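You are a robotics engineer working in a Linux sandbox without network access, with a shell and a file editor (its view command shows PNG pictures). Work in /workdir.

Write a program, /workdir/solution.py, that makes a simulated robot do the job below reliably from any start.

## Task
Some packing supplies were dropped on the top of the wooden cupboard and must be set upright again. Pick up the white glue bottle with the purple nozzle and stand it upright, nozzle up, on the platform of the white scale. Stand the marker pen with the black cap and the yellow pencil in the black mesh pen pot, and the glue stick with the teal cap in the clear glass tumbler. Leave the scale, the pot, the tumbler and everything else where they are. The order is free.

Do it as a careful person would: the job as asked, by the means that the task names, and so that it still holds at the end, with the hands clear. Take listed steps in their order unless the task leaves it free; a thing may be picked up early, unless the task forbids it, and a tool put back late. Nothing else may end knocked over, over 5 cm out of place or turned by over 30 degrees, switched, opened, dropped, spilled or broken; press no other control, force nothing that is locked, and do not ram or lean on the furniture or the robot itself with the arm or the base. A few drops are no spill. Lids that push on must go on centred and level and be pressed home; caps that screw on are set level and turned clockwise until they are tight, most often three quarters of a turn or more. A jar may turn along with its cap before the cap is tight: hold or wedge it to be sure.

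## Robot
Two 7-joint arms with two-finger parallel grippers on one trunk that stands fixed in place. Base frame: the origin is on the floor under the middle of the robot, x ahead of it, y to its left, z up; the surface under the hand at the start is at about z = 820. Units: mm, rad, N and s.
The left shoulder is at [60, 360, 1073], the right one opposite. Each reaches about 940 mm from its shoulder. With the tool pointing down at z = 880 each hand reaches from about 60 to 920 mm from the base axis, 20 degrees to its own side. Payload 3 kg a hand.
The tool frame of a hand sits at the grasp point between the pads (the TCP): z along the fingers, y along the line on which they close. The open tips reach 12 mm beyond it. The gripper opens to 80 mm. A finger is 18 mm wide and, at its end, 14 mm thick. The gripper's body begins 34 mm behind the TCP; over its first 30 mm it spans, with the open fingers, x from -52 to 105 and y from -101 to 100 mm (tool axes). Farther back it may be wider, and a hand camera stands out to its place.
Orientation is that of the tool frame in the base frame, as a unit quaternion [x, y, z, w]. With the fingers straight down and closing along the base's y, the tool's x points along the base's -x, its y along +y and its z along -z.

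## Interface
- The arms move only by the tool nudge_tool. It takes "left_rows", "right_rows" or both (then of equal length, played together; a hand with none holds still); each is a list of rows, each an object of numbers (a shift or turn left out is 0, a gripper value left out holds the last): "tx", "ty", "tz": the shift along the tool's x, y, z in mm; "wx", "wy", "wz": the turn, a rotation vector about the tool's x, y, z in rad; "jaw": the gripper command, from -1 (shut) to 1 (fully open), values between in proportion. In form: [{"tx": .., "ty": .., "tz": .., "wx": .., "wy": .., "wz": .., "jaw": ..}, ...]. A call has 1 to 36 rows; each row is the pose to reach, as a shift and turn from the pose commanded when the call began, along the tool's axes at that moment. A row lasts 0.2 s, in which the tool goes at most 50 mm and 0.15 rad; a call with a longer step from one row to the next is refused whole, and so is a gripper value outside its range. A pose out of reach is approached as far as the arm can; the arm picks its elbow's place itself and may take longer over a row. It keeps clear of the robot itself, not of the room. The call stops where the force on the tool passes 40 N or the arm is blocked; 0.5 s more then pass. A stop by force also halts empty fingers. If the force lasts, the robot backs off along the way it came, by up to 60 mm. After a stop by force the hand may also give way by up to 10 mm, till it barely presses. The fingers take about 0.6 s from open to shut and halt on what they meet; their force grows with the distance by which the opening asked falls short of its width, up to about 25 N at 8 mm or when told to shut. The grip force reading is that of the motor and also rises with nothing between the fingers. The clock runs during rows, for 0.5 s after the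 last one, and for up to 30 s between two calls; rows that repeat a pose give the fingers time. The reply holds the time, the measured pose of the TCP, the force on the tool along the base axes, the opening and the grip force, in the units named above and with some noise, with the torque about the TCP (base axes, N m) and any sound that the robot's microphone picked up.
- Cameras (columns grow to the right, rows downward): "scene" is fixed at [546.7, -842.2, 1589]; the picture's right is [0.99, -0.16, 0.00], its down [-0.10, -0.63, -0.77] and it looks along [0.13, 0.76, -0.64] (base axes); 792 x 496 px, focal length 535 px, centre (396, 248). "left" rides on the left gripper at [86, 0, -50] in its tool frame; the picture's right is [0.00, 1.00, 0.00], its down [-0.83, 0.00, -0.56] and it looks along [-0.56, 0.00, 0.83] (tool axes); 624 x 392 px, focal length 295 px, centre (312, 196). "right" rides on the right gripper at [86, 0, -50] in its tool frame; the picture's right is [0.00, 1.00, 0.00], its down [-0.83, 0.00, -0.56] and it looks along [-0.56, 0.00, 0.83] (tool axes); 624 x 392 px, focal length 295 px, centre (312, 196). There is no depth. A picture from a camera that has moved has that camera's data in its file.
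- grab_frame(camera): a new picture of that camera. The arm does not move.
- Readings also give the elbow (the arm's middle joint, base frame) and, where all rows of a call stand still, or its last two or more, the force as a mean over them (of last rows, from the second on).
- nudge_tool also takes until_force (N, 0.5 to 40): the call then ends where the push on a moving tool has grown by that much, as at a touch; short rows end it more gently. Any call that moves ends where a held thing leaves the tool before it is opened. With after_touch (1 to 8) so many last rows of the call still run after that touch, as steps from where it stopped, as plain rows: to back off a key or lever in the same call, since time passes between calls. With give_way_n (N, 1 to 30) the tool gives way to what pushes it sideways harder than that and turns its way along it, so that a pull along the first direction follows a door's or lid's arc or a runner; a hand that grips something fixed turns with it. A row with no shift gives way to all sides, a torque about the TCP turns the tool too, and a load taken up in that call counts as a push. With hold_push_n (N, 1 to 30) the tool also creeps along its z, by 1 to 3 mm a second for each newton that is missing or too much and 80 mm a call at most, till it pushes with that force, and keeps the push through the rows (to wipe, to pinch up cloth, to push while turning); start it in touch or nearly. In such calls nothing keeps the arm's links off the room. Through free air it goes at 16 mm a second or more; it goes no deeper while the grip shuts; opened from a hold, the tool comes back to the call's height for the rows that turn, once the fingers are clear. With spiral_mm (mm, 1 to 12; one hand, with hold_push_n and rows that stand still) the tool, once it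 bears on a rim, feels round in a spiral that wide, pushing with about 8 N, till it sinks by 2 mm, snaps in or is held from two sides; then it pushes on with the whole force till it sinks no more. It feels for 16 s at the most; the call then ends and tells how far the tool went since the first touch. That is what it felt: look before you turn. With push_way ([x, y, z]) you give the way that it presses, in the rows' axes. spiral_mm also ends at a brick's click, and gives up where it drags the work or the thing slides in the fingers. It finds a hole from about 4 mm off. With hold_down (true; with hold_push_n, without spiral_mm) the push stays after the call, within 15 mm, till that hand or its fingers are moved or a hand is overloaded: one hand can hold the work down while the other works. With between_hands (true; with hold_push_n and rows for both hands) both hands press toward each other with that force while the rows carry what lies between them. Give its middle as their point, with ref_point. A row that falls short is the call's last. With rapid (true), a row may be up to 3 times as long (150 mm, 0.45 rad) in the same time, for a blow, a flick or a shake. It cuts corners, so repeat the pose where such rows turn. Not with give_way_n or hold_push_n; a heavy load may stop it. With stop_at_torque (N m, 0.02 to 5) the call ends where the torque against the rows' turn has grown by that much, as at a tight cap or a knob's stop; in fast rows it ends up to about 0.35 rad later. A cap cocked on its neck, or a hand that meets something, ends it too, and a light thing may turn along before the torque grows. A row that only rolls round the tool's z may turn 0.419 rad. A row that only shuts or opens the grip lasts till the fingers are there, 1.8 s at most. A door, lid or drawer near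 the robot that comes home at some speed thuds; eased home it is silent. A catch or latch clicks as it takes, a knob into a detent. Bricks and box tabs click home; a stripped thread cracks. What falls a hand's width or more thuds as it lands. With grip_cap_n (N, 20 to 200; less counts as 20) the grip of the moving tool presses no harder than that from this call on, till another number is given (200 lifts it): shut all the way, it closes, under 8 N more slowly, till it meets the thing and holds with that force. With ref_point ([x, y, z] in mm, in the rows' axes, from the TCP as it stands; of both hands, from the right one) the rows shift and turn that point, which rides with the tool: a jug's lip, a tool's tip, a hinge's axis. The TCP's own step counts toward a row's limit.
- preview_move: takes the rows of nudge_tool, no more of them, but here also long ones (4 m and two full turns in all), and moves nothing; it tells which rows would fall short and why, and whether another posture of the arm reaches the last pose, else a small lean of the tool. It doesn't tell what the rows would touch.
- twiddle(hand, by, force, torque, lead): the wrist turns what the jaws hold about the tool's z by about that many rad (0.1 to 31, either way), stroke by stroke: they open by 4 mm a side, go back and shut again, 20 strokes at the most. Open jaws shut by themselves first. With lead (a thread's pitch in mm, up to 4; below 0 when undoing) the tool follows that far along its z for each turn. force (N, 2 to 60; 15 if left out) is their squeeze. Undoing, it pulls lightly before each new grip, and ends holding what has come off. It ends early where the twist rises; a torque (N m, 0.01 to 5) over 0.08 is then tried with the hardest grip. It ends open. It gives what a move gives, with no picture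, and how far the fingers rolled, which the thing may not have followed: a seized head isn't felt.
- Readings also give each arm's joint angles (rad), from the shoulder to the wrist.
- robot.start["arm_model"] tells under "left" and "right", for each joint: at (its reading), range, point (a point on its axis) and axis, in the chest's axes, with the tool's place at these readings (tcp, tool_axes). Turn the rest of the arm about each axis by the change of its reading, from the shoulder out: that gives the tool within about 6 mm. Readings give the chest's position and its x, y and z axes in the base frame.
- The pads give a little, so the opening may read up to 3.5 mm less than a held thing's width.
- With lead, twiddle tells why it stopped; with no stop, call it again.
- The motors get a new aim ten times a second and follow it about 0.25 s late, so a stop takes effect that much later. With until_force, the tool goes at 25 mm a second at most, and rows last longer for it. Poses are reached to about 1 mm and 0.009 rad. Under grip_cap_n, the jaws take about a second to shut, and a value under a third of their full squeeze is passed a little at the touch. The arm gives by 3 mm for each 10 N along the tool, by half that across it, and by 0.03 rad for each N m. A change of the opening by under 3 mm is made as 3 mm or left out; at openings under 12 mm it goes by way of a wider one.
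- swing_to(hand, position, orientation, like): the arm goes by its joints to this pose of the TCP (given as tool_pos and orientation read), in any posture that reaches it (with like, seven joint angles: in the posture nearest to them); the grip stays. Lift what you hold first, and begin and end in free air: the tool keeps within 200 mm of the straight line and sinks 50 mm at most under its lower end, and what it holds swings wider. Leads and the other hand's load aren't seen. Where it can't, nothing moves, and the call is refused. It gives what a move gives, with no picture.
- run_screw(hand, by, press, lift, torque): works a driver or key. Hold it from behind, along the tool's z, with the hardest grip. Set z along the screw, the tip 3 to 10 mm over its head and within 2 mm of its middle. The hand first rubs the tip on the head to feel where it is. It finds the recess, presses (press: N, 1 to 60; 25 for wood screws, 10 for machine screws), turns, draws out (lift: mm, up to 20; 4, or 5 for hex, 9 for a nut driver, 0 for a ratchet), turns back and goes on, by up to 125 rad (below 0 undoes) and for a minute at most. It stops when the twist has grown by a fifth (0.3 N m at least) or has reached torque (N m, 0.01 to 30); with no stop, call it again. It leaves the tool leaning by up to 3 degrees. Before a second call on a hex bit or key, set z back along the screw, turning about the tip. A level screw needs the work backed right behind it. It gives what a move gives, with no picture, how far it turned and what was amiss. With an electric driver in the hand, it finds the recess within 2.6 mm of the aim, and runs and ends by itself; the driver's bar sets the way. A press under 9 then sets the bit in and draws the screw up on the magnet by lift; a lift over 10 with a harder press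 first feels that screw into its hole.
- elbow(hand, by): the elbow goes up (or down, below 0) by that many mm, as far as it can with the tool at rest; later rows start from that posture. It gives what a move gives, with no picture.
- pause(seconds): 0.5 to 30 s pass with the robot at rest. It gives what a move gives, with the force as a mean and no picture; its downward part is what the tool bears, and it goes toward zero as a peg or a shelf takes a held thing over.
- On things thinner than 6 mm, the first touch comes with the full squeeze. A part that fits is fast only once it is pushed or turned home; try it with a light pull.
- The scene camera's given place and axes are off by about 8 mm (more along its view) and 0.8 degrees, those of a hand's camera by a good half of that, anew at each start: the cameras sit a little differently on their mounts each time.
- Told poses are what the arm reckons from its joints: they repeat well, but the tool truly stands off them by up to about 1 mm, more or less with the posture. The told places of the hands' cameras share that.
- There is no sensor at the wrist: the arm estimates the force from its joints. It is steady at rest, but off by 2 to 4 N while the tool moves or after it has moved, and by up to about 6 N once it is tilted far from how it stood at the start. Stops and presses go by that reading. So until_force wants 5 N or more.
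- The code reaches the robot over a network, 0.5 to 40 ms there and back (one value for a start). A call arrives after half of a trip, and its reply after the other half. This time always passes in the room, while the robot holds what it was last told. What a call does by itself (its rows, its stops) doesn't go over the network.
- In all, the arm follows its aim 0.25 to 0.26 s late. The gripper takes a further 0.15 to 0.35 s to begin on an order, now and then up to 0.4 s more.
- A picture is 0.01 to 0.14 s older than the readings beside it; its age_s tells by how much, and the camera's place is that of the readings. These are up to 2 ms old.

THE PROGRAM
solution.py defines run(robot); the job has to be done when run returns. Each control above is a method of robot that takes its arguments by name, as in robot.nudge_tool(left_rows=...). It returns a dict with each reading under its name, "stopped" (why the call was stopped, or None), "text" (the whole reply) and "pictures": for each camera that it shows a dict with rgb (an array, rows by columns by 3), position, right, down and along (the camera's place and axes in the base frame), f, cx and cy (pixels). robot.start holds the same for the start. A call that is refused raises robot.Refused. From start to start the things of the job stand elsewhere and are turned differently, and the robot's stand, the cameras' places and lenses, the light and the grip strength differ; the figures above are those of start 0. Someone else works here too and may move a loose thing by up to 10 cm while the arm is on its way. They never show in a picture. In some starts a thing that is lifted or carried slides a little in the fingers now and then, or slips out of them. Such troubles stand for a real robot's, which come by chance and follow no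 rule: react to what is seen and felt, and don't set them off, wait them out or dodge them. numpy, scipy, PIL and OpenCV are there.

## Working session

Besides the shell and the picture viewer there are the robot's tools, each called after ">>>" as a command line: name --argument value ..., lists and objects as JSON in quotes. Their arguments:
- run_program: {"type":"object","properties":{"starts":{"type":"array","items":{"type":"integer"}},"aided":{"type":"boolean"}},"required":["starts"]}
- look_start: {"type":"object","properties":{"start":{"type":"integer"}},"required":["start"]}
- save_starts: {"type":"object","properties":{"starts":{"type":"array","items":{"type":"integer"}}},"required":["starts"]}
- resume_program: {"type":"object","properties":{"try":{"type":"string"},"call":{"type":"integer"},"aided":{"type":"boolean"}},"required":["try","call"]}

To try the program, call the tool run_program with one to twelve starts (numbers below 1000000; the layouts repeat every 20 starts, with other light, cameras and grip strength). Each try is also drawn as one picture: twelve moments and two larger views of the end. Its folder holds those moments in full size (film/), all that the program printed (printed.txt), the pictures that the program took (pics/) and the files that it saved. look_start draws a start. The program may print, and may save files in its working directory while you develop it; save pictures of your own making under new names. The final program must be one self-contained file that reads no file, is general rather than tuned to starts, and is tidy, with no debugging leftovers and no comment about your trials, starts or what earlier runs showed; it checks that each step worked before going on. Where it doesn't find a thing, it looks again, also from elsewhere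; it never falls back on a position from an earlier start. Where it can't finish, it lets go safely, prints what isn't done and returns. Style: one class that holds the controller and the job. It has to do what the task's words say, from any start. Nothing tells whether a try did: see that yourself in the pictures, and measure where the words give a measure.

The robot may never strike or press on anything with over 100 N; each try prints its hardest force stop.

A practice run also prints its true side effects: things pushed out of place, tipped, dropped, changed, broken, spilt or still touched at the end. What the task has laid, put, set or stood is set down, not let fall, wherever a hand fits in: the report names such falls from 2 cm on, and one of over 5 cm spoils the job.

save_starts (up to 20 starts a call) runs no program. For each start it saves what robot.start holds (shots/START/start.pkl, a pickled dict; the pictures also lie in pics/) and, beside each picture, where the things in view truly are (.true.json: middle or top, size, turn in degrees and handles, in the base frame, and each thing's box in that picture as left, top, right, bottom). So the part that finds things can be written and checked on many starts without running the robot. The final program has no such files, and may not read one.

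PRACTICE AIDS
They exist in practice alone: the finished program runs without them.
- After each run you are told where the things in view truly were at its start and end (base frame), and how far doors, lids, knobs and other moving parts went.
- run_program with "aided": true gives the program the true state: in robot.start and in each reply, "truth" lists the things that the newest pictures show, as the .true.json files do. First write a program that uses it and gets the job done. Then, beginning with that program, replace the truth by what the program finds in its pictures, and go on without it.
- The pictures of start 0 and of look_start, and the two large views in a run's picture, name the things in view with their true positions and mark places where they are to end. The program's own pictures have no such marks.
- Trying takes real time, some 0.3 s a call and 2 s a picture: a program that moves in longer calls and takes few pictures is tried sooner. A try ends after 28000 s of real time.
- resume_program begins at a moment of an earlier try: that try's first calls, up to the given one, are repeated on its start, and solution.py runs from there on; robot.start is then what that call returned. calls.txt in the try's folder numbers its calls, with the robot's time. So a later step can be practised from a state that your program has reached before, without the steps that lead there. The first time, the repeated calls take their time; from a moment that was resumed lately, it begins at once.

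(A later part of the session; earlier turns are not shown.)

```bash
cd /workdir/dev; cat p3_job.py
```

```text
# ---------------------------------------------------------------- the controller and the job

class Job:
    """Drives the robot through the job.

    A step that fails raises RuntimeError, and its thing is tried anew; LookupError means that a thing wasn't found."""

    def __init__(self, robot):
        self.robot, self.readings = robot, dict(robot.start)
        arms = {}
        for hand in HANDS:
            view = make_view(robot.start["pictures"][hand], hand)
            camera = np.linalg.inv(self.tool(hand)) @ frame(view.place, view.axes[:, 2], view.axes[:, 0])
            arms[hand] = make_arm(robot.start["arm_model"][hand], np.array(robot.start["chest position"]), camera)
        self.world = Record(arms=arms, postures={hand: self.posture(hand) for hand in HANDS}, z=820.0, poses={},
                            other=None, caution=CAUTIONS[0], failed=[])
        self.mounts, self.casts, self.scans = dict.fromkeys(HANDS, np.zeros(6)), {}, []
        self.held, self.aimed, self.parked, self.last_seen, self.inspected = None, None, set(), {}, []
        self.troubles = (RuntimeError, LookupError, robot.Refused)

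    # Readings and motion

    def call(self, control, **arguments):
        """Works a control and takes over its readings; gives why it was stopped, if it was."""
        reply = getattr(self.robot, control)(**arguments)
        self.readings.update(reply)
        self.world.postures = {hand: self.posture(hand) for hand in HANDS}
        if self.held and self.width(self.held.hand) < 0.4 * self.held.grasp.width:
            name = self.held.name
            self.last_seen[name], self.held, self.aimed = np.r_[self.held_pose()[:2, 3], self.world.z + 20], None, None
            raise RuntimeError(f"the {name} slipped out of the fingers")
        return reply["stopped"]

    def tool(self, hand):
        axes = Rotation.from_quat(self.readings[f"{hand}_orientation"]).as_matrix()
        return frame(np.array(self.readings[f"{hand}_tool_pos"], float), axes[:, 2], axes[:, 0])

    def posture(self, hand):
        return np.array(self.readings[f"{hand}_joint angles"], float)

    def width(self, hand):
        return self.readings[f"{hand}_width"]

    def holds(self, hand):
        return self.held is not None and self.held.hand == hand

    def held_pose(self):
        return self.tool(self.held.hand) @ np.linalg.inv(self.held.grasp.pose)

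    def load(self, hand):
        """The balls of a hand and of what it holds, in its tool frame."""
        balls = hand_balls(self.width(hand))
        if self.holds(hand):
            balls = np.vstack([balls, placed(np.linalg.inv(self.held.grasp.pose), thing_balls(SHAPES[self.held.name]))])
        return balls

    def body(self, hand, load):
        joints = forward(self.world.arms[hand], self.posture(hand)[None])[1][0]
        return np.vstack([placed(self.tool(hand), load), link_balls(joints)])

    def world_for(self, hand):
        """The world with the other arm in it."""
        return altered(self.world, other=self.body(OTHER[hand], self.load(OTHER[hand])))

    def glide(self, ways, pace=40.0, **guard):
        """Takes tools along straight lines through the poses given for each hand, at pace mm a row."""
        stops = {}
        for hand, poses in ways.items():
            steps = np.linalg.inv(self.tool(hand)) @ np.reshape(poses, (-1, 4, 4))
            stops[hand] = np.vstack([np.zeros(6), np.c_[steps[:, :3, 3], Rotation.from_matrix(steps[:, :3, :3]).as_rotvec()]])
        legs = np.abs(np.diff(list(stops.values()), axis=1))
        counts = np.ceil(np.maximum(length(legs[..., :3]) / pace, length(legs[..., 3:]) / 0.12).max(0) + 1e-6).astype(int)
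        rows = {f"{hand}_rows": [dict(zip(("tx", "ty", "tz", "wx", "wy", "wz"), row.tolist()))
                                 for a, b, count in zip(way, way[1:], counts) for row in np.linspace(a, b, count + 1)[1:]]
                for hand, way in stops.items()}
        self.parked -= ways.keys()
        return self.call("nudge_tool", **rows, **guard)

    def move(self, hand, poses, pace=40.0, **guard):
        """Glides one tool through free air and checks that it got there."""
        stopped = self.glide({hand: poses}, pace, **guard)
        if stopped or length(self.tool(hand)[:3, 3] - np.reshape(poses, (-1, 4, 4))[-1, :3, 3]) > 5:
            raise RuntimeError(f"the {hand} hand did not get there: {stopped or 'out of reach'}")

    def feel(self, hand, poses, force=9):
        """Moves one tool close by things, ready to stop at a touch."""
        self.move(hand, poses, 5, until_force=force)

    def set_jaws(self, hand, opening):
        self.call("nudge_tool", **{f"{hand}_rows": [{"jaw": float(opening / 40 - 1)}] * 3})

    def hop(self, hand, posture):
        pose = forward(self.world.arms[hand], posture[None])[0][0]
        self.parked.discard(hand)
        stopped = self.call("swing_to", hand=hand, position=pose[:3, 3].tolist(), like=posture.tolist(),
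                            orientation=Rotation.from_matrix(pose[:3, :3]).as_quat().tolist())
        if stopped:
            raise RuntimeError(f"the {hand} arm was stopped: {stopped}")

    def swing(self, hand, goal):
        """Takes an arm to a posture by a way that keeps clear of everything; tells whether there was one."""
        stride = np.inf
        for spread in (0.45, 0.8, 0.6):
            hops = route(self.world_for(hand), hand, goal, self.load(hand), self.holds(hand), spread, stride)
            try:
                for posture in hops or ():
                    self.hop(hand, posture)
                if hops:
                    return True
            except self.robot.Refused:
                stride = max(0.7 * length(posture - self.posture(hand)), 0.8)
        return False

    def park(self, hand):
        if hand not in self.parked and not self.holds(hand):
            poses = np.array([pointing(PARKING * (1, SIDE[hand], 1), spin) for spin in range(0, 360, 45)])
            postures, cost = best_postures(self.world_for(hand), hand, poses)
            cost += length(postures - self.posture(hand))
            if not any(self.swing(hand, postures[k]) for k in np.argsort(cost)[:3] if np.isfinite(cost[k])):
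                raise RuntimeError(f"the {hand} arm found no way out")
            self.parked.add(hand)

    def enter(self, hand, pose, posture):
        """Takes a tool to the pose from which a stroke begins."""
        step = np.linalg.inv(self.tool(hand)) @ pose
        if length(step[:3, 3]) < 25 and np.trace(step[:3, :3]) > 2.9 and np.abs(posture - self.posture(hand)).max() < 0.6:
            self.move(hand, pose)
            return True
        self.park(OTHER[hand])
        if not self.swing(hand, posture):
            raise RuntimeError(f"the {hand} arm found no way there")
        return False

    # Looking

    def snap(self, *hands):
        """Views from these hands' cameras, with the robot's own body marked."""
        self.call("pause", seconds=0.5)
        views, fingers = [], len(FINGER)
        for hand in hands:
            view = make_view(self.robot.grab_frame(camera=hand)["pictures"][hand], hand)
            own, other = (self.body(h, hand_balls(self.width(h))) for h in (hand, OTHER[hand]))
            parts = [balls[k:k + fingers] for balls in (own, other) for k in (0, fingers)]
            view.robot = [skin(balls) for balls in parts + list(other[2 * fingers:, None])]
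            correct(view, self.mounts[hand])
            view.clear = (~outline_mask(view, view.robot, 8 if self.casts else 25)).astype(np.uint8)
            if self.casts:
                classify(view, self.casts[hand])
            views.append(view)
        return views

    def aim(self, world, hand, places, costs, target):
        """Brings a hand's camera to look at the target from one of these places; tells whether it could."""
        return any(self.swing(hand, posture) for posture in vantages(world, hand, places, costs, target, self.load(hand)))

    def look(self, wish, target):
        """Views of the target from near the wished place, by the hand of that side."""
        hand, target = "left" if wish[1] > 0 else "right", np.array(target)
        hand = OTHER[hand] if self.holds(hand) else hand
        if abs(self.tool(OTHER[hand])[1, 3] - wish[1]) < 450:
            self.park(OTHER[hand])
        world, places = self.world_for(hand), wish + np.vstack([np.zeros(3)] + [SPOKES * far for far in (50, 110, 190)])
        costs = length(places - wish) / 50 + 6 * hidden_share(world, places, target[None])
        return self.snap(hand) if self.aim(world, hand, places, costs, target) else []

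    def watch(self, option):
        """Brings the free hand's camera to see the held thing from the side, and out of the way of setting it down."""
        hand, rise = self.held.hand, option.loaded[1]
        spine = moved(option.thing, np.outer(np.linspace(-0.9, 0.9, 7), SHAPES[self.held.name].half * UP))
        way, far, tilt = combinations(np.arange(0, 360, 15), (270, 350, 450), (36, 49, 62, 75))
        sights, target = heading(way, tilt), option.thing[:3, 3] + 0.4 * rise
        places, body = target + far[:, None] * sights, self.body(hand, hand_balls(self.width(hand)))
        lowered = altered(self.world, other=body - np.r_[rise, ARM_GAP])
        costs = far / 100 + np.abs(tilt - 60) / 15 - 4 * np.abs(sights @ option.tool[:3, 1])
        swept = np.vstack([self.body(hand, self.load(hand))] + [body + np.r_[end - rise, 0] for end in (0 * UP, option.empty[1])])
        self.aim(altered(self.world, other=swept), OTHER[hand], places, costs + 10 * hidden_share(lowered, places, spine), target)

    def scan(self):
        """Views of the whole top from above."""
        (_, back), (right, left), z, views = self.world.x, self.world.y, self.world.z, []
        for y, ahead in ((right + 450, 0), (right + 150, 0), (right + 750, 0), (left - 550, 300), (left - 400, 0)):
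            views += self.look((back - 190, y, z + 380), (back - 190, y + ahead, z + 0.4 * ahead))
        return views

    def learn_room(self):
        """Calibrates the cameras on the views taken so far and finds the top's height and edges."""
        self.mounts, self.world.z = calibrate(self.scans, self.world.z)
        for view in self.scans:
            view.clear = (~outline_mask(view, view.robot, 8)).astype(np.uint8)
        self.casts = {h: colour_cast([v for v in self.scans if v.hand == h], self.world.z) for h in HANDS}
        for view in self.scans:
            classify(view, self.casts[view.hand])
        self.world.x, self.world.y = find_top(self.scans, self.world.z)

    def learn_clutter(self, views):
        """Marks the known things in new views and works out what else stands on the top."""
        for view in views:
            view.known = outline_mask(view, [solid(*thing) for thing in self.world.poses.items()], 3).astype(np.uint8)
        self.world.clutter = distances(carve(self.scans, self.world))

    def survey(self):
        for place, *angles in SURVEY:
            self.glide({h: pointing(np.multiply(place, (1, SIDE[h], 1)), *np.multiply(angles, (SIDE[h], 1, SIDE[h])))
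                        for h in HANDS})
            self.scans += self.snap(*HANDS)
        self.learn_room()
        self.learn_clutter(self.scans)
        self.scans += self.scan()
        self.learn_room()
        for name in SURE:
            self.locate(name, self.scans)
        self.learn_clutter(self.scans)

    def past_held(self, views):
        """These views without what the held thing hides in them."""
        return [hiding(view, [solid(self.held.name, self.held_pose())]) for view in views] if self.held else views

    def locate(self, name, views, near=None):
        """Finds a thing in views, near a place or anywhere on the top; tells whether it did."""
        if not views:
            return False
        x, y = (self.world.x, self.world.y) if near is None else np.add.outer(near[:2], (-115, 115))
        pose, quality = find(self.world, name, self.past_held(views), x, y)
        if quality > SURE[name]:
            self.world.poses[name] = pose
        if quality > SURE[name] or near is None:
            self.last_seen[name] = pose[:3, 3]
        return quality > SURE[name]

    def look_for(self, name, views):
        """Finds a thing about where it was last seen: in these views, else in new ones from other sides."""
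        near = self.last_seen[name]
        for offset in LOOKS:
            if (name not in SHAPES or shows_depth(views, near)) and self.locate(name, views, near):
                return True
            views = views[-2:] + self.look(near + offset, near)
        return self.locate(name, views, near)

    def relocate(self, name, views=()):
        """Finds a thing anew, if need be over the whole top."""
        if name in self.last_seen and self.look_for(name, list(views)):
            return
        self.world.poses.pop(name, None)
        if not self.locate(name, self.scan()) and not (name in self.last_seen and self.look_for(name, [])):
            raise LookupError(f"the {name} is not to be seen")

    def inspect(self, place):
        """Looks at the clutter by a place from all round, unless that has been done; tells whether it did."""
        if any(length(place - other) < 80 for other in self.inspected):
            return False
        self.inspected.append(place)
        views = [view for offset in ROUND_LOOKS for view in self.look(place + offset, place)]
        self.scans += views
        self.learn_clutter(views)
        return True

    def check_grip(self, views):
        """Finds how the held thing sits in the fingers."""
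        tool = self.tool(self.held.hand)
        pose, quality = fit_held(SHAPES[self.held.name], self.held_pose(), tool, views)
        if quality > 0.4:
            self.held.grasp = Record(pose=np.linalg.inv(pose) @ tool, width=self.held.grasp.width, cost=0.0)

    def check_home(self, name, views):
        """Tells whether a home stands where it stood. If these views show it elsewhere, it is looked at anew."""
        known = self.world.poses[name]
        place, outline = known[:3, 3], solid(name, known)
        views = [view for view in self.past_held(views) if share_shown(view, outline) > 0.6 and tilt_of(unit(view.place - place)) < 65]
        if views:
            pose, quality = find(self.world, name, views, *np.add.outer(place[:2], (-115, 115)))
            if quality > SURE[name] and length(pose[:3, 3] - place) > 12:
                self.locate(name, views + self.look(pose[:3, 3] + LOOKS[1], pose[:3, 3]), place)
                return False
        return True

    # Taking and setting down

    def approach(self, name, option, trusting):
        """Brings the open fingers near a thing. Gives the option as corrected by sight, or None if it won't do any more.

        When trusting, it goes on even though the hand's own camera doesn't make the thing out."""
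        hand, self.aimed = option.hand, option.tool
        self.set_jaws(hand, 80)
        self.enter(hand, shifted(option.tool, option.empty[1]), option.entry)
        for back in (40, 25):
            found = self.locate(name, self.snap(hand), option.thing[:3, 3]) or trusting
            fresh = corrected(self.world, name, option)
            if not found or not fresh:
                self.move(hand, shifted(option.tool, option.empty[1]))
                self.relocate(name, self.snap(hand))
                return None
            if back == 40 or fresh.opening != option.opening:
                self.set_jaws(hand, fresh.opening)
            option = fresh
            self.feel(hand, shifted(option.tool, -back * option.tool[:3, 2]))
        return option

    def take(self, name, option, trusting):
        """Picks a thing up; tells whether it was where the plan had it."""
        hand, option = option.hand, self.approach(name, option, trusting)
        if not option:
            return False
        if name == "pencil" and option.thing[2, 3] < self.world.z + 6:
            self.feel(hand, shifted(option.tool, 4 * UP))
            if self.glide({hand: shifted(option.tool, -3 * UP)}, 0.5, until_force=5):
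                self.glide({hand: shifted(self.tool(hand), 1.5 * UP)})
        else:
            self.feel(hand, option.tool)
        self.set_jaws(hand, 0)
        del self.world.poses[name]
        if not -6 < self.width(hand) - option.grasp.width < 4 or self.width(hand) < 2:
            raise RuntimeError(f"the fingers missed the {name}")
        self.held = Record(hand=hand, name=name, grasp=lifted(name, option))
        self.feel(hand, shifted(option.tool, option.loaded), 14)
        return True

    def plan_put(self, home, pose):
        """How to set the held thing down: at home or not, near that pose if it can be; else on any free spot."""
        hand, name, grasp, options = self.held.hand, self.held.name, self.held.grasp, {}
        if pose is not None:
            poses, bias, rise = goal_poses(self.world, name) if home else (rolled(SHAPES[name], pose), 0.0, SETTING)
            bias = bias + np.minimum(length(poses[:, :3, 3] - pose[:3, 3]) / 10 + 5 * length(poses[:, :3, 0] - pose[:3, 0]), 4)
            options = options_for(self.world, hand, name, poses[None], [grasp], rise, bias, tries=40)
        if not options:
            spare, bias = spare_poses(self.world, name)
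            home, options = False, options_for(self.world, hand, name, spare, [grasp], SETTING, bias)
        if not options:
            raise RuntimeError(f"there is no way to set the {name} down")
        return home, min(options.values(), key=lambda option: option.cost)

    def line_up(self, home, pose):
        """Brings the held thing over its place, and the other hand's camera to see both."""
        hand, name, checked = self.held.hand, self.held.name, False
        for looks in range(7):
            home, option = self.plan_put(home, pose)
            pose, self.aimed = option.thing, option.tool
            if self.enter(hand, shifted(option.tool, option.loaded[1]), option.entry) and checked:
                return home, option
            self.watch(option)
            views = self.snap(*HANDS)
            self.check_grip(views)
            checked = not home or looks > 3 or self.check_home(HOMES[name], views)
        raise RuntimeError(f"the place for the {name} keeps changing")

    def lower(self, home, option):
        """Lowers the held thing till it rests; tells whether it may be let go there."""
        hand, name, tilt = self.held.hand, self.held.name, tilt_of(option.thing[:3, 2])
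        touched = (self.glide({hand: shifted(option.tool, 7 * UP)}, 5, until_force=9)
                   or self.glide({hand: shifted(option.tool, (-2 if abs(tilt - 90) < 10 else -14) * UP)}, 0.8, until_force=5))
        if self.tool(hand)[2, 3] > option.tool[2, 3] + 25:
            return False
        views = self.snap(*HANDS)
        self.check_grip(views)
        if home and not self.check_home(HOMES[name], views) and not is_home(self.world, name, self.held_pose()):
            return False
        pose = self.held_pose()
        rests = lowest(SHAPES[name], pose) < floor_under(self.world, pose) + (25 if touched and SHAPES[name].round else 9)
        true = pose[:3, 2] @ option.thing[:3, 2] > math.cos(math.radians(7 if tilt < 5 else 12))
        return rests and true and (not home or is_home(self.world, name, pose))

    def put(self, home, pose):
        """Sets the held thing down, at its home or on a free spot, and sees where it has come to rest."""
        hand, name = self.held.hand, self.held.name
        for _ in range(3):
            home, option = self.line_up(home, pose)
            if self.lower(home, option):
                break
            pose = option.thing
            self.move(hand, shifted(option.tool, option.loaded[1]), 15)
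        else:
            raise RuntimeError(f"the {name} does not come to rest")
        self.world.poses[name], self.last_seen[name], self.held = self.held_pose(), self.held_pose()[:3, 3], None
        self.set_jaws(hand, option.opening)
        self.move(hand, shifted(self.tool(hand), option.empty), 15)
        self.aimed = None
        self.relocate(name, self.snap(*HANDS))

    # The job

    def withdraw(self):
        """Takes hands that are among the things up and out."""
        for hand in HANDS:
            if self.tool(hand)[2, 3] < self.world.z + 170:
                if not self.holds(hand):
                    self.set_jaws(hand, min(self.width(hand) + 10, 80))
                self.glide({hand: shifted(self.tool(hand), 80 * (UP if self.holds(hand) else -self.tool(hand)[:3, 2]))}, 15)

    def let_go(self):
        """Lowers the held thing over the freest spot nearby, till it touches, and lets it go."""
        hand, name, tool = self.held.hand, self.held.name, self.tool(self.held.hand)
        drop = (lowest(SHAPES[name], self.held_pose()) - self.world.z) * UP
        sides = level_grid(0, 30, (-150, 91), (-150, 151)).reshape(-1, 3)
        ways = along_way(tool, np.stack([sides, sides - drop + 12 * UP], 1))
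        gap = clearance(self.world_for(hand), placed(ways, self.load(hand)), True).min(0)
        inset = self.held_pose()[0, 3] + sides[:, 0] - self.world.x[0] - SHAPES[name].half
        self.glide({hand: shifted(tool, sides[np.argmax(np.minimum(np.minimum(gap, inset), 30) - 0.05 * length(sides))])}, 15)
        self.glide({hand: shifted(self.tool(hand), -drop - 5 * UP)}, 15, until_force=6)
        self.last_seen[name], self.held = self.held_pose()[:3, 3], None
        self.set_jaws(hand, min(self.width(hand) + 20, 80))
        self.glide({hand: shifted(self.tool(hand), -80 * self.tool(hand)[:3, 2])}, 15)

    def back_off(self):
        """After a failed step: notes the pose it aimed at, and gets the hands clear and empty."""
        if self.aimed is not None:
            self.world.failed.append(self.aimed)
        for step in (self.withdraw, lambda: self.held and self.put(False, None), lambda: self.held and self.let_go()):
            with suppress(*self.troubles):
                step()
        self.aimed = None

    def plan(self, name):
        """The next move for a thing. Where room is short it looks closer, and then makes do with less margin."""
        for caution in CAUTIONS:
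            self.world.caution = caution
            plan = plan_move(self.world, name)
            if (plan is None or plan.take.cost > CRAMPED) and self.inspect(self.world.poses[name][:3, 3]):
                plan = plan_move(self.world, name)
            if plan:
                return plan
        return None

    def deliver(self, name):
        """Brings a thing home, by as many moves as it takes."""
        misses = 0
        for _ in range(12):
            try:
                for needed in (HOMES[name], name):
                    if needed not in self.world.poses:
                        self.relocate(needed)
                if is_home(self.world, name):
                    return
                plan = self.plan(name)
                if plan is None:
                    return
                misses = 0 if self.take(name, plan.take, misses > 1) else misses + 1
                if misses > 1:
                    self.world.failed.append(plan.take.tool)
                if self.held:
                    self.put(plan.home, plan.put.thing)
            except self.troubles as trouble:
                print(f"Trouble with the {name}: {trouble}.")
                self.back_off()
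                if isinstance(trouble, LookupError):
                    return

    def review(self):
        """Looks once more at each home and at what belongs there."""
        for home in dict.fromkeys(HOMES.values()):
            with suppress(*self.troubles):
                place = self.last_seen[home] + 50 * UP
                views = [view for offset in LOOKS[:2] for view in self.look(place + offset, place)]
                for name in [home] + [name for name in HOMES if HOMES[name] == home]:
                    self.relocate(name, views)

    def run(self):
        self.survey()
        names = list(HOMES)
        if "glue bottle" in self.world.poses and tilt_of(self.world.poses["glue bottle"][:3, 2]) < 75:
            names.sort(key=lambda name: name != "glue bottle")
        for _ in range(2):
            for name in names:
                self.deliver(name)
            self.review()
            if all(is_home(self.world, name) for name in names):
                break
        for hand in HANDS:
            with suppress(*self.troubles):
                self.park(hand)
        for name in names:
            if not is_home(self.world, name):
                print(f"Not done: the {name} is not in its place at the {HOMES[name]}.")


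def run(robot):
    Job(robot).run()
```

```bash
cd /workdir/dev; cat fake.py; cat debug.py; cat mk.sh
```

```text
"""kinematic stand-in for the robot; truth-based perception. fake.py L3 R17 ... (layout or random)"""
import sys,time,traceback,numpy as np,sol as M,common
from t3 import world
from debug import d
from scipy.spatial.transform import Rotation as Rot
np.set_printoptions(precision=0,suppress=True,linewidth=200)
M.shows_depth=lambda *a: True
def gap(W,n):
    if n in M.CUPS:
        b=np.array([np.r_[W.poses[n][:2,3],W.z+h,41] for h in(42,55)]); return M.clearance(M.altered(M.without(W,n),caution=-4),b,True)
    return M.clearance(M.altered(M.without(W,n),caution=-4),M.placed(W.poses[n],M.thing_balls(M.SHAPES[n])),True)
def layout(a):
    k=int(a[1:]); W=world(k%20)
    if a[0]=='L': return W
    r=np.random.default_rng(k); o=W.poses['scale'][:3,3]-[696,250,0]; o[2]=W.z
    for n in('glue stick','marker','glue bottle','tumbler','pen pot'): del W.poses[n]
    def put(n,x,y,ax,need=0):
        for _ in range(500):
            p=o+[r.uniform(*x),r.uniform(*y),0]; A=ax(); P=M.frame(p,A,np.cross([0,1e-3,1],A))
            W.poses[n]=M.resting(M.SHAPES[n],P,W.z) if n in M.SHAPES else P
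            S=W.poses['scale']; off=np.abs((M.solid(n,W.poses[n])-S[:3,3])@S[:3,:2])-M.SCALE.half
            if gap(W,n)>need and off.max(1).min()>0 and M.solid(n,W.poses[n])[:,0].min()>W.x[0]-15: return
        raise ValueError(n)
    put('tumbler',(620,955),(-400,-300),lambda:M.UP); put('pen pot',(630,945),(-390,-180),lambda:M.UP)
    put('glue stick',(560,970),(280,665),lambda:M.UP); put('marker',(549,790),(340,670),lambda:M.heading(r.uniform(0,360)))
    for sp in (2,10,25,50,80,120):
        try: put('glue bottle',(718-sp,718+sp),(-358-sp/2,-358+sp/2),lambda:M.heading(92+r.uniform(-1,1)*min(sp,30)),-1); break
        except ValueError: pass
    return W
class Fake:
    class Refused(Exception): pass
    def __init__(s,W,st,seed):
        s.W=W; s.q=dict(W.postures); s.w={h:80. for h in M.HANDS}; s.held=None; s.start=st; s.r=np.random.default_rng(seed); s.notes=[]; s.n=0; s.low=99
    def tool(s,h): return M.forward(s.W.arms[h],s.q[h][None])[0][0]
    def reply(s,stop=None):
        s.n+=1; r=dict(stopped=stop)
        for h in M.HANDS:
            T=s.tool(h); r.update({h+'_tool_pos':T[:3,3],h+'_orientation':Rot.from_matrix(T[:3,:3]).as_quat(),h+'_joint angles':s.q[h],h+'_width':s.w[h]})
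        return r
    def check(s,h,what):
        T,J,_=M.forward(s.W.arms[h],s.q[h][None]); o=M.OTHER[h]; To,Jo,_=M.forward(s.W.arms[o],s.q[o][None])
        W=M.altered(s.W,caution=-10,other=np.vstack([M.placed(To[0],M.hand_balls(s.w[o])),M.link_balls(Jo[0])])-[0,0,0,15])
        B=np.vstack([M.placed(T[0],M.hand_balls(s.w[h])),M.link_balls(J[0])])
        if s.held and s.held[0]==h:
            n=s.held[1]; s.W.poses[n]=T[0]@s.held[2]; W=M.without(W,n)
            if what=='swing': B=np.vstack([B,M.placed(s.W.poses[n],M.thing_balls(M.SHAPES[n]))])
        g=M.clearance(W,B[:,None]+[0,0,0,0],True); 
        if g.min()<(-3.5 if what=='nudge' else 8): s.hit=min(s.hit,(g.min(),what,h,int(g.argmin()),tuple(B[g.argmin(),:3].round())))
    def done(s,stop=None):
        if s.hit[0]<99: s.notes.append(f'HIT@{s.n} {s.hit[0]:.0f} {s.hit[1:4]} {np.array(s.hit[4])}')
        return s.reply(stop)
    def pause(s,seconds): return s.reply()
    def swing_to(s,hand,position,orientation,like):
        s.hit=(99,)
        for q in np.linspace(s.q[hand],like,25): s.q[hand]=q; s.check(hand,'swing')
        return s.done()
    def nudge_tool(s,until_force=None,**k):
        s.hit=(99,)
        for key,rows in k.items():
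            h=key[:-5]; T0=s.tool(h); arm=s.W.arms[h]
            if len(rows)>36: raise s.Refused('too many rows')
            if 'jaw' in rows[0]: s.jaw(h,40*(rows[0]['jaw']+1)); continue
            for r in rows:
                D=np.eye(4); D[:3,3]=[r['tx'],r['ty'],r['tz']]; D[:3,:3]=M.turn([r['wx'],r['wy'],r['wz']]); z0=s.tool(h)[2,3]
                s.q[h]=M.solve(arm,(T0@D)[None],s.q[h][None],5,False)[0][0]; s.check(h,'nudge')
                if until_force and s.held and s.held[0]==h and s.tool(h)[2,3]<z0-.2:
                    n=s.held[1]; P=s.W.poses[n]
                    if M.lowest(M.SHAPES[n],P)<M.floor_under(s.W,P): return s.done('touch')
        return s.done()
    def jaw(s,h,w):
        if w<1:
            T=s.tool(h); n=min(M.SHAPES,key=lambda n:M.thing_gap(M.SHAPES[n],s.W.poses[n],T[:3,3])); P=s.W.poses[n]; y=P[:3,:3].T@T[:3,1]; a=(T[:3,3]-P[:3,3])@P[:3,2]
            w=2*M.length(y[:2]*[M.half_width(M.SHAPES[n],a),M.half_width(M.SHAPES[n],a,2)])
            g=M.lifted(n,M.Record(thing=P,tool=T,grasp=M.Record(pose=np.linalg.inv(P)@T))); s.held=(h,n,np.linalg.inv(g.pose))
        elif s.held and s.held[0]==h:
            n=s.held[1]; s.held=None; P=s.W.poses[n]; s.W.poses[n]=M.resting(M.SHAPES[n],P,M.floor_under(s.W,P))
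            if M.HOMES[n]=='pen pot' and M.is_home(s.W,n): s.rest=n
        s.w[h]=w
class Job(M.Job):
    def __init__(s,W,seed,trouble):
        st=common.load(seed%20); s.F=Fake(W,st,seed); M.Job.__init__(s,s.F); s.trouble=trouble; s.verbose=False
        for h in M.HANDS: W.arms[h].camera=s.world.arms[h].camera
    def note(s,x): s.F.notes.append(x)
    def survey(s):
        W=s.F.W; vars(s.world).update(x=W.x,y=W.y,z=W.z,clutter=W.clutter)
        for n in M.SURE: s.locate(n,[1])
    def snap(s,*h):
        n=getattr(s.F,'rest',None)
        if n:
            c=M.home_poses(s.F.W,n); P=s.F.W.poses[n]; s.F.W.poses[n]=max(c,key=lambda Q:Q[:2,2]@P[:2,2]+.05*s.F.r.normal()); s.F.rest=None
        return [1]*len(h)
    def learn_clutter(s,v): pass
    def locate(s,n,views,near=None):
        if not views: return False
        s.world.poses[n]=M.shifted(s.F.W.poses[n],np.r_[s.F.r.normal(size=2)*.7,0]); s.last_seen[n]=s.world.poses[n][:3,3]; return True
    def check_grip(s,v):
        h,n,G=s.F.held; 
        if s.F.r.random()<s.trouble:
            T=s.F.tool(h); P=T@G; dz=s.F.r.uniform(3,12); ax=P[:3,2]; mv=-dz*(ax*ax[2]+.3*(M.UP-ax*ax[2])); G=np.linalg.inv(T)@M.shifted(P,mv); s.F.held=(h,n,G)
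        s.held.grasp=M.Record(pose=np.linalg.inv(G),width=s.held.grasp.width,cost=0.)
    def check_home(s,n,v): return True
    def aim(s,w,h,p,c,t):
        r=M.Job.aim(s,w,h,p,c,t)
        if not r: s.note(f'aim{"W" if len(p)>100 else ""} {h[0]} {t}')
        return r
    def plan(s,n):
        p=M.Job.plan(s,n)
        if p is None: s.note(f'NONE {n} {s.world.poses[n][:3,3]}')
        else: s.note(f"{n[-6:]}:{p.take.hand[0]}{p.take.cost:.0f}{'H' if p.home else 's'}"+(f'c{s.world.caution:.0f}' if s.world.caution<4 else ''))
        if s.verbose and p: print(s.F.n,n,d(p.take),'->',d(p.put))
        return p
    def take(s,*a):
        r=M.Job.take(s,*a)
        if not r: s.note('miss')
        return r
    def back_off(s): s.note('BACKOFF '+traceback.format_exc().strip().split('\n')[-1][14:90]); M.Job.back_off(s)
    def let_go(s): s.note('LETGO'); M.Job.let_go(s)
if __name__=='__main__':
    import io,contextlib
    for a in sys.argv[1:]:
        if a=='-v': continue
        t=time.time(); J=Job(layout(a),int(a[1:]),.3); J.verbose='-v' in sys.argv
        with contextlib.redirect_stdout(sys.stdout if J.verbose else io.StringIO()): J.run()
        ok=all(M.is_home(J.F.W,n) for n in M.HOMES)
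        print(a,'ok' if ok else 'FAIL',f'{time.time()-t:.0f}s',' | '.join(J.F.notes)[:700],flush=True)
"""dev wrapper: logs steps (vs truth when aided) to log.txt, views to views.pkl"""
import time,pickle,traceback,numpy as np,sol as M
from scipy.spatial.transform import Rotation as Rot
np.set_printoptions(precision=1,suppress=True,linewidth=220)
NAMES={'glue stick':'glue stick','glue bottle':'craft glue bottle','marker':'marker pen','pencil':'pencil','scale':'kitchen scale','pen pot':'pen pot','tumbler':'tumbler'}
def d(o):
    g=o.grasp; return f"{o.hand[0]} s{g.pose[2,3]:.0f} phi{M.tilt_of(-g.pose[:3,2]):.0f} w{g.width:.0f}/{o.opening:.0f} g{g.cost:.1f} [t{M.tilt_of(-o.tool[:3,2]):.0f} cam{'v' if o.tool[2,0]<-.05 else '^'} c{o.cost:.1f}] @{o.thing[:3,3]}"
class Spy:
    def __init__(s,robot,log):
        s.r=robot; s.start=robot.start; s.Refused=robot.Refused; s.log=log; s.n=0; s.truth={}; s.t=0; s.fresh=set(); s.pic=None; s.J=None; s.rel=None
        s.note(robot.start)
    def note(s,r):
        s.fresh=set()
        for t in r.get('truth') or []:
            o=s.truth.get(t['name']); s.truth[t['name']]=t; s.fresh.add(t['name'])
            if o and 'centre' in t and 'centre' in o and s.J:
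                dd=np.array(t['centre'])-o['centre']; h=s.J.held and NAMES[s.J.held.name]==t['name']
                if not h and (np.abs(dd).max()>1.5 or abs(t.get('tilt',0)-o.get('tilt',0))>2) and 'card' not in t['name']: s.log(f"   TRUE {t['name']} moved {dd} to {t['centre']} tilt {t.get('tilt')}")
                if h:
                    hand=s.J.held.hand
                    if hand+'_tool_pos' in r:
                        rel=Rot.from_quat(r[hand+'_orientation']).inv().apply(np.array(t['centre'])-r[hand+'_tool_pos'])
                        if s.rel is None or np.abs(rel-s.rel).max()>2.5: s.log(f"   INHAND {rel} w{r[hand+'_width']} g{r[hand+'_grip_force']} z{t['centre'][2]}"); s.rel=rel
        if s.J and not s.J.held: s.rel=None
        s.t=r.get('t',s.t)
    def __getattr__(s,name):
        def f(**k):
            s.n+=1
            try: r=getattr(s.r,name)(**k)
            except s.Refused as e:
                s.log(f"   REFUSED {name} {e} {k if name=='swing_to' else ''} from {s.J.world.postures}".replace('\n',' ')); raise
            s.note(r)
            if name=='grab_frame': s.pic=r['pictures'][k['camera']]
            h=k.get('hand') or ('left' if 'left_rows' in k else 'right')
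            if r.get('stopped'): s.log(f"   stop[{name}] {r['stopped'][24:200]} F{r[h+'_contact_force']} z{r[h+'_tool_pos'][2]}")
            for l in r['text'].split('\n'):
                if any(w in l for w in('short','sound','heard','out of reach','microphone')): s.log('   TEXT '+l[:160])
            if name=='swing_to':
                e=np.abs(np.array(r[h+'_joint angles'])-k['like']).max()
                if e>0.15: s.log(f'   swing posture off {e:.2f}')
            return r
        return f
def run(robot,body=None):
    f=open('log.txt','w'); t0=time.time(); store=open('views.pkl','wb'); count=[0]
    def log(x): f.write(f'{spy.n:3d} {spy.t:4.0f}s {x}\n'); f.flush()
    spy=Spy(robot,log); J=M.Job(spy); J.log=log; J.spy=spy; spy.J=J
    def wrap(obj,name,after=None,before=None):
        g=getattr(obj,name)
        def w(*a,**k):
            if before: before(*a,**k)
            t=time.time(); r=g(*a,**k)
            if after: after(r,time.time()-t,*a,**k)
            return r
        setattr(obj,name,w)
    def err(name,P):
        t=spy.truth.get(NAMES[name])
        if not t: return ''
        return f" err{P[:3,3][:3 if name in M.SHAPES else 2]-t['centre'][:3 if name in M.SHAPES else 2]} tt{t['tilt']}"
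    def mv(r,dt,pic,hand):
        r.id=count[0]; count[0]+=1; r.pic=pic
    wrap(M,'make_view',mv)
    def sn(r,dt,*h):
        for v in r:
            pickle.dump(('view',v.id,dict(pic=v.pic,hand=v.hand,robot=v.robot,mount=J.mounts[v.hand],cast=J.casts.get(v.hand),truth=dict(spy.truth),n=spy.n)),store)
        store.flush()
    wrap(J,'snap',sn)
    def light(): return M.Record(**{k:(dict(v) if k in('poses','postures') else v) for k,v in vars(J.world).items() if k!='clutter'})
    def fd(r,dt,world,name,views,x,y):
        ids=[v.id for v in views]; P,q=r
        log(f" find {name} v{ids if len(ids)<5 else len(ids)} q{q:.2f} {P[:3,3]} t{M.tilt_of(P[:3,2]):.0f}{err(name,P)} ({dt:.1f}s)")
        pickle.dump(('find',spy.n,dict(world=light(),name=name,ids=ids,x=x,y=y,result=r,held=J.held and (J.held.name,J.held_pose()))),store)
    wrap(M,'find',fd)
    pre={}
    def cg0(views): pre['p']=J.held_pose(); pickle.dump(('grip',spy.n,dict(held=J.held,tool=J.tool(J.held.hand),ids=[v.id for v in views])),store)
    def cg(r,dt,views):
        P=J.held_pose(); a=np.degrees(np.arccos(np.clip(P[:3,2]@pre['p'][:3,2],-1,1)))
        q=M.fit(M.SHAPES[J.held.name],P,views,M.loose(1e-3,1e-5),True,(3,))[1]
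        log(f" grip v{[v.id for v in views]} ok=True q{q:.2f} moved{(P-pre['p'])[:3,3]} {a:.1f}deg tilt{M.tilt_of(P[:3,2]):.0f}{err(J.held.name,P)} w{J.width(J.held.hand)} ({dt:.1f}s)")
    wrap(J,'check_grip',cg,cg0)
    def pm(r,dt,world,name):
        log(f"PLAN {name} c{world.caution:.0f}: "+('NONE' if r is None else f"{d(r.take)} -> {'HOME' if r.home else 'stage'} {d(r.put)}")+f' ({dt:.1f}s)')
        pickle.dump(('plan',spy.n,dict(world=light(),name=name)),store)
    wrap(M,'plan_move',pm)
    wrap(J,'plan_put',lambda r,dt,*a: log(f" put {'HOME' if r[0] else 'stage'} {d(r[1])} ({dt:.1f}s)"))
    def rt(r,dt,world,hand,goal,load,carrying,spread,stride):
        if r is None or len(r)>2 or dt>1.5: log(f"  route {hand} {r and len(r)} ({dt:.1f}s)")
        if r is None: pickle.dump(('route',spy.n,dict(world=light(),other=world.other,args=(hand,goal,load,carrying,spread,stride))),store)
    wrap(M,'route',rt)
    wrap(J,'aim',lambda r,dt,w,hand,places,costs,t: None if r else log(f'  aim {hand} failed {t}'))
    def wa(r,dt,o):
        h=M.OTHER[J.held.hand]; c=(J.tool(h)@J.world.arms[h].camera)[:3,3]-o.thing[:3,3]; log(f"  watch d{M.length(c):.0f} el{90-M.tilt_of(M.unit(c)):.0f} side{abs(M.unit(c)@o.tool[:3,1]):.2f} ({dt:.1f}s)")
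    wrap(J,'watch',wa)
    wrap(J,'let_go',None,lambda: log('LET GO'))
    wrap(J,'take',lambda r,dt,name,o,t: log(f' take -> {r} w{J.width(o.hand)} F{J.readings[o.hand+"_contact_force"]}'))
    wrap(J,'lower',lambda r,dt,home,o: log(f' lower -> {r} dz{J.tool(o.hand)[2,3]-o.tool[2,3]:.1f}'))
    wrap(J,'review',None,lambda: log('REVIEW'))
    wrap(J,'learn_room',lambda r,dt: log(f'room z{J.world.z:.1f} {np.array(J.world.x)} {np.array(J.world.y)} ({dt:.0f}s)'))
    def lc(r,dt,views): pickle.dump(('clutter',spy.n,dict(world=light(),held=np.packbits(J.world.clutter<=0),shape=J.world.clutter.shape,cams={v.id:(v.place,v.axes) for v in J.scans},casts=J.casts)),store)
    wrap(J,'learn_clutter',lc)
    wrap(J,'back_off',None,lambda: log('BACK OFF '+traceback.format_exc().strip().split('\n')[-1][:150]))
    try: (body or M.Job.run)(J)
    except Exception: log(traceback.format_exc()); print('CRASH',traceback.format_exc()[-300:])
    log(f'end real {time.time()-t0:.0f}s'); store.close()
cd /workdir/dev; cat p1_vision.py p1b_scene.py $(ls p2_plan.py p3_job.py 2>/dev/null) > sol.py
```

```bash
cd /workdir/dev; sed -n 1,300p p1_vision.py
```

```text
import math
from contextlib import suppress
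from types import SimpleNamespace as Record

import cv2
import numpy as np
from scipy import ndimage
from scipy.sparse.csgraph import dijkstra
from scipy.spatial.distance import cdist
from scipy.spatial.transform import Rotation

HANDS = ("left", "right")
OTHER = {"left": "right", "right": "left"}
SIDE = {"left": 1, "right": -1}
UP = np.array([0.0, 0.0, 1.0])
WHITE, BLACK, PURPLE, TEAL, YELLOW, WOOD, PLAIN, GREY, LIGHT, RED, BLUE = range(11)
WOOD_TINT = np.array([0.29, -0.32])
ROOM_X, ROOM_Y, CELL = (440, 1160), (-920, 1040), 7.0

# Outlines from foot to head: place along the axis, half width, half thickness, colour from there on.
OUTLINES = {
    "glue stick": [(-48.5, 12.2, 12.2, WHITE), (-31.4, 12.2, 12.2, TEAL), (-28.4, 12.2, 12.2, WHITE),
                   (13, 12.2, 12.2, TEAL), (48.5, 12, 12, TEAL)],
    "glue bottle": [(-87.5, 30, 18, WHITE), (-82, 33, 21, WHITE), (4, 33, 21, WHITE), (12, 31.5, 20.3, WHITE),
                    (20, 27.3, 18.5, WHITE), (42.5, 12.5, 12.5, WHITE), (46, 12.5, 12.5, PURPLE),
                    (46.5, 14.2, 14.2, PURPLE), (61, 14.2, 14.2, PURPLE), (65, 7, 7, PURPLE), (87.5, 2.8, 2.8, PURPLE)],
    "marker": [(-67.5, 8, 8, BLACK), (-59.3, 8.6, 8.6, WHITE), (18.8, 8.6, 8.6, BLACK), (58, 8.6, 8.6, BLACK),
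               (67.5, 7.7, 7.7, BLACK)],
    "pencil": [(-86, 0.6, 0.6, PLAIN), (-75, 2.6, 2.6, YELLOW), (-68, 3.8, 3.8, YELLOW), (62, 3.8, 3.8, PLAIN),
               (86, 3.5, 3.5, PLAIN)],
}
CUPS = {"pen pot": Record(radius=38.5, wall=2.0, height=93.5, floor=3.0),
        "tumbler": Record(radius=38.7, wall=1.5, height=92.0, floor=11.5)}
SCALE = Record(half=np.array([110.0, 85.0]), height=18.0, pan_shift=18.0, pan_half=70.0)
HOMES = {"glue stick": "tumbler", "glue bottle": "scale", "marker": "pen pot", "pencil": "pen pot"}

# Where a thing may be held: place along its axis, roll about it, how far the tips pass the axis, cost.
HOLDS = {
    "glue stick": [(40, 0, 9.5, 3), (33, 0, 9.5, 1), (22, 0, 9.5, 0), (5, 0, 9.5, 0)],
    "glue bottle": [(along, roll, bite, cost + abs(along + 25) / 20) for along in range(-70, 1, 10)
                    for roll, bite, cost in ((0, 13, 0), (0, 9, 1), (10, 9, 3), (170, 9, 3), (90, 5, 1))]
                   + [(54, roll, 10, 4) for roll in (0, 45, 90, 135)],
    "marker": [(along, 0, 6.5, (along / 70) ** 2) for along in (-56, -35, -12, 8, 32, 46, 56)],
    "pencil": [(along, 0, 3.5, (along / 55) ** 4) for along in (-58, -40, -20, 0, 20, 38, 55, 72)],
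}
SLANTS = (0, 15, 30, 45, 57, 65, 77, 90, 105, 120)
BOTTLE_BALANCE, LONGEST_LEVER = -22.0, 55.0
VIEW_WEIGHT = 10.0
SURE = {"pen pot": 0.25, "tumbler": 0.18, "scale": 0.45, "glue stick": 0.53, "glue bottle": 0.6, "marker": 0.6, "pencil": 0.6}

# First looks of the left hand, mirrored for the right, from above the front edge: place, turn, tilt, way of the tilt.
SURVEY = [((580, 170, 1130), 0, 0, 0), ((570, 250, 1130), -45, 0, 0), ((570, 400, 1130), 0, 0, 0),
          ((570, 600, 1130), -35, 0, 0), ((570, 560, 1150), 0, 30, 0), ((570, 200, 1150), 30, 30, 30)]
# Places of a camera relative to what it looks at.
LOOKS = ((-50, -30, 290), (-170, 110, 260), (-120, -170, 260), (0, 150, 250))
ROUND_LOOKS = ((0, 0, 300), (-30, -130, 280), (-60, -260, 220), (-30, 130, 280), (-60, 260, 220))
PARKING = np.array([480.0, 470.0, 1170.0])
HOVER, LIFT, SETTING = 110.0, 120.0, 70.0
DETOUR, CRAMPED = 8.0, 9.0
# Margins around the clutter's hull, which is never too small: the usual one, then those for want of any other way.
CAUTIONS = (4.0, -3.0, -10.0, -17.0)


# ---------------------------------------------------------------- geometry

def altered(record, **changes):
    return Record(**{**vars(record), **changes})


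def unit(v):
    v = np.asarray(v, float)
    return v / (np.linalg.norm(v, axis=-1, keepdims=True) + 1e-12)


def length(v):
    return np.linalg.norm(v, axis=-1)


def turn(rotvec):
    return Rotation.from_rotvec(rotvec).as_matrix()


def heading(azimuth, tilt=90.0):
    """Unit vectors that lean from the vertical by tilt toward azimuth (degrees)."""
    a, t = np.broadcast_arrays(np.radians(azimuth), np.radians(tilt))
    return np.stack([np.sin(t) * np.cos(a), np.sin(t) * np.sin(a), np.cos(t)], -1)


def frame(place, z, x):
    """4x4 poses at place whose z axis is z and whose x axis is as near to x as can be."""
    place, z, x = np.broadcast_arrays(place, unit(z), x)
    x = unit(x - z * (x * z).sum(-1, keepdims=True))
    pose = np.zeros(z.shape[:-1] + (4, 4))
    pose[..., :3, :], pose[..., 3, 3] = np.stack([x, np.cross(z, x), z, place], -1), 1
    return pose


def shifted(pose, shift):
    pose = pose + np.zeros(np.shape(shift)[:-1] + (4, 4))
    pose[..., :3, 3] += shift
    return pose


def pointing(place, spin=0.0, tilt=0.0, way=0.0):
    """The pose of a tool that points down, spun about the vertical, then tilted toward a way (degrees)."""
    axes = turn(np.radians(tilt) * heading(way - 90)) @ heading([spin + 180, spin], [90, 180]).T
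    return frame(np.array(place, float), axes[:, 1], axes[:, 0])


def moved(pose, points):
    return points @ np.swapaxes(pose[..., :3, :3], -1, -2) + pose[..., None, :3, 3]


def tilt_of(axis):
    return np.degrees(np.arccos(np.clip(axis[..., 2], -1, 1)))


def combinations(*choices):
    return [a.ravel() for a in np.meshgrid(*choices, indexing="ij")]


def ramp(value, low, high):
    return np.clip((value - low) / (high - low), 0, 1)


def make_shape(outline):
    """A surface mesh, rings by angles, of a thing with this outline; flat rings are boxier than ellipses."""
    rows = np.array(outline, float)
    rings = [rows[0] * (1, 0.3, 0.3, 1), rows[0] * (1, 0.9, 0.9, 1)]
    for a, b in zip(rows, rows[1:]):
        count = math.ceil((b[0] - a[0]) / 6)
        rings += [np.r_[a[:3] + (b[:3] - a[:3]) * k / count, a[3]] for k in range(count)]
    rings = np.array(rings + [rows[-1], rows[-1] * (1, 0.9, 0.9, 1), rows[-1] * (1, 0.3, 0.3, 1)])
    angle = np.linspace(0, 2 * np.pi, 32, endpoint=False)
    power = 1 + rings[:, 1:2] / rings[:, 2:3]
    bulge = (np.abs(np.cos(angle)) ** power + np.abs(np.sin(angle)) ** power) ** (-1 / power)
    points = np.stack(np.broadcast_arrays(rings[:, 1:2] * bulge * np.cos(angle), rings[:, 2:3] * bulge * np.sin(angle),
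                                          rings[:, :1]), -1)
    along = unit(np.diff(points, axis=0))
    along = np.concatenate([along[:1], along[1:] + along[:-1], along[-1:]])
    normals = unit(np.cross(np.roll(points, -1, 1) - np.roll(points, 1, 1), along))
    return Record(rows=rows, points=points, normals=normals, colours=rings[:, 3].astype(int),
                  half=rows[-1, 0], round=np.allclose(rows[:, 1], rows[:, 2]))


SHAPES = {name: make_shape(outline) for name, outline in OUTLINES.items()}


def half_width(shape, along, side=1):
    return np.interp(along, shape.rows[:, 0], shape.rows[:, side])


def lowest(shape, pose):
    """Height of the lowest point of a shape at these poses."""
    up, rows = pose[..., 2, None, :], shape.rows
    return (up[..., 3] + up[..., 2] * rows[:, 0] - np.hypot(up[..., 0] * rows[:, 1], up[..., 1] * rows[:, 2])).min(-1)


def resting(shape, pose, z):
    return shifted(pose, (z - lowest(shape, pose))[..., None] * UP)


# ---------------------------------------------------------------- pictures

def make_view(picture, hand):
    axes = Rotation.from_matrix(np.stack([picture["right"], picture["down"], picture["along"]], 1)).as_matrix()
    view = Record(hand=hand, f=picture["f"], mid=np.array([picture["cx"], picture["cy"]]) - 0.5,
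                  told=(np.array(picture["position"], float), axes),
                  clear=np.ones(picture["rgb"].shape[:2], np.uint8),
                  log=np.log(cv2.GaussianBlur(picture["rgb"].astype(np.float32), (0, 0), 0.6) + 8))
    correct(view, np.zeros(6))
    return view


def correct(view, error):
    place, axes = view.told
    view.place, view.axes = place + axes @ error[:3], axes @ turn(error[3:])


def project(view, points):
    local = (points - view.place) @ view.axes
    return view.mid + view.f * local[..., :2] / np.maximum(local[..., 2:], 1e-3)


def rays(view, pixels):
    return np.concatenate([(pixels - view.mid) / view.f, np.ones(pixels.shape[:-1] + (1,))], -1) @ view.axes.T


def on_level(view, pixels, z):
    way = rays(view, pixels)
    return view.place + way * ((z - view.place[2]) / np.minimum(way[..., 2], -1e-6))[..., None]


def read(image, pixels, how=cv2.INTER_LINEAR):
    return cv2.remap(image, np.clip(pixels, -9, 9999).astype(np.float32), None, how)


def shown(view, pixels):
    return read(view.clear, pixels, cv2.INTER_NEAREST) > 0


def share_shown(view, points):
    return shown(view, project(view, points[None])).mean()


def outline_mask(view, solids, grow=0):
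    """The pixels that these convex solids, each given by points, cover in a view."""
    mask = np.zeros(view.clear.shape, np.uint8)
    for points in solids:
        points = points[(points - view.place) @ view.axes[:, 2] > 10]
        if len(points) > 2:
            cv2.fillConvexPoly(mask, cv2.convexHull(np.rint(project(view, points)).astype(np.int32)), 1)
    return cv2.dilate(mask, np.ones((2 * grow + 1,) * 2, np.uint8)) > 0


def hiding(view, solids):
    return altered(view, clear=view.clear * ~outline_mask(view, solids, 4))


def level_grid(z, step, x=ROOM_X, y=ROOM_Y):
    gx, gy = np.meshgrid(np.arange(*x, step), np.arange(*y, step), indexing="ij")
    return np.stack([gx, gy, np.full(gx.shape, z)], -1)


def tint(log):
    return log[..., [0, 2]] - log[..., [1]]


def colour_cast(views, z):
    """A camera's colour cast, from how it shows the wood."""
    grid = level_grid(z, 8, (650, 950), (-500, 500))
    tints = np.concatenate([tint(read(v.log, project(v, grid))[shown(v, project(v, grid))]) for v in views])
    return np.median(tints[tints[:, 0] - tints[:, 1] > 0.3], 0) - WOOD_TINT


def nearby_mean(value, weight, spread=1):
    """At each pixel the weighted mean of value nearby, from farther off where there is no weight nearby."""
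    small = [cv2.resize(a, None, fx=0.25, fy=0.25, interpolation=cv2.INTER_AREA) for a in (value * weight, weight)]
    total, mass = 1e-6 * value.mean(), 1e-6
    for blur, share in ((2.5 * spread, 1), (8 * spread, 0.05), (30, 0.002)):
        total = total + share * cv2.GaussianBlur(small[0], (0, 0), blur)
        mass = mass + share * cv2.GaussianBlur(small[1], (0, 0), blur)
    return cv2.resize(total / mass, value.shape[::-1])


def classify(view, cast):
    """Gives a view its tones: how well each pixel fits each colour class, then its light and its tint."""
    light, (red, blue) = view.log[..., 1], np.moveaxis(tint(view.log) - cast.astype(np.float32), -1, 0)
    wood = ramp(np.hypot(red - 0.27, blue + 0.3), 0.3, 0.12)
    grey = ramp(np.hypot(red + 0.01, blue), 0.3, 0.12)
    over = light - nearby_mean(light, wood * view.clear)
    view.tones = np.stack([
        grey * ramp(over, -0.05, 0.3), grey * ramp(over, 0.1, -0.25),
        ramp(blue, 0.12, 0.35) * ramp(red, 0, 0.12), ramp(red, -0.17, -0.4) * ramp(np.abs(blue), 0.25, 0.12),
        ramp(blue + 0.5 * red, -0.3, -0.6) * ramp(red, -0.15, -0.02), wood, np.zeros_like(wood), grey,
        light, red, blue], -1)


# ---------------------------------------------------------------- camera calibration

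def summit(before, peak, after):
    return 0.5 * (before - after) / np.minimum(before - 2 * peak + after, -1e-9)


def match_top(views, z, reach, step=1.25, half=13):
    """Pairs of pixels in two views that show the same spot of the top."""
    grid, maps = level_grid(z, step), []
    for view in views:
        at = project(view, grid)
        light = read(view.log.mean(2), at, cv2.INTER_CUBIC)
        valid = shown(view, at) & (length(grid[..., :2] - view.place[:2]) < 1.3 * (view.place[2] - z))
        valid = cv2.erode(valid.astype(np.uint8), np.ones((2 * half + 9,) * 2, np.uint8), borderValue=0)
        maps.append((cv2.GaussianBlur(light, (0, 0), 0.8) - cv2.GaussianBlur(light, (0, 0), 4), valid))
    which, pixels, wide = [], [], half + reach
    for i, (grain, valid) in enumerate(maps):
        spots = cv2.goodFeaturesToTrack(grain, 70, 1e-4, 18, mask=valid, blockSize=half)
        for c, r in [] if spots is None else spots[:, 0].astype(int):
            if min(r, c, grain.shape[0] - r - 1, grain.shape[1] - c - 1) < wide:
                continue
            patch = grain[r - half:r + half + 1, c - half:c + half + 1]
            for j, (other, there) in enumerate(maps):
                if j == i or not there[r, c]:
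                    continue
                window = other[r - wide:r + wide + 1, c - wide:c + wide + 1]
                fit = cv2.matchTemplate(window, patch, cv2.TM_CCOEFF_NORMED)
                _, best, _, (u, v) = cv2.minMaxLoc(fit)
                if best > 0.7 and 0 < u < 2 * reach and 0 < v < 2 * reach:
                    shift = np.array([v + summit(*fit[v - 1:v + 2, u]), u + summit(*fit[v, u - 1:u + 2]), reach]) - reach
                    which.append((i, j))
                    pixels.append((project(views[i], grid[r, c]), project(views[j], grid[r, c] + step * shift)))
    return np.array(which, int).reshape(-1, 2), np.array(pixels).reshape(-1, 2, 2)


def calibrate(views, z):
    """How each camera sits on its mount and how high the top is, found by making the views agree."""
    spread = np.r_[([4.0] * 3 + [0.008] * 3) * 2, ([0.6] * 3 + [0.002] * 3) * len(views), 10.0]
    mix = np.zeros((len(views), 7, len(spread)))
    mix[:, 6, -1] = 1
    for i, view in enumerate(views):
        for start in (6 * HANDS.index(view.hand), 12 + 6 * i):
```

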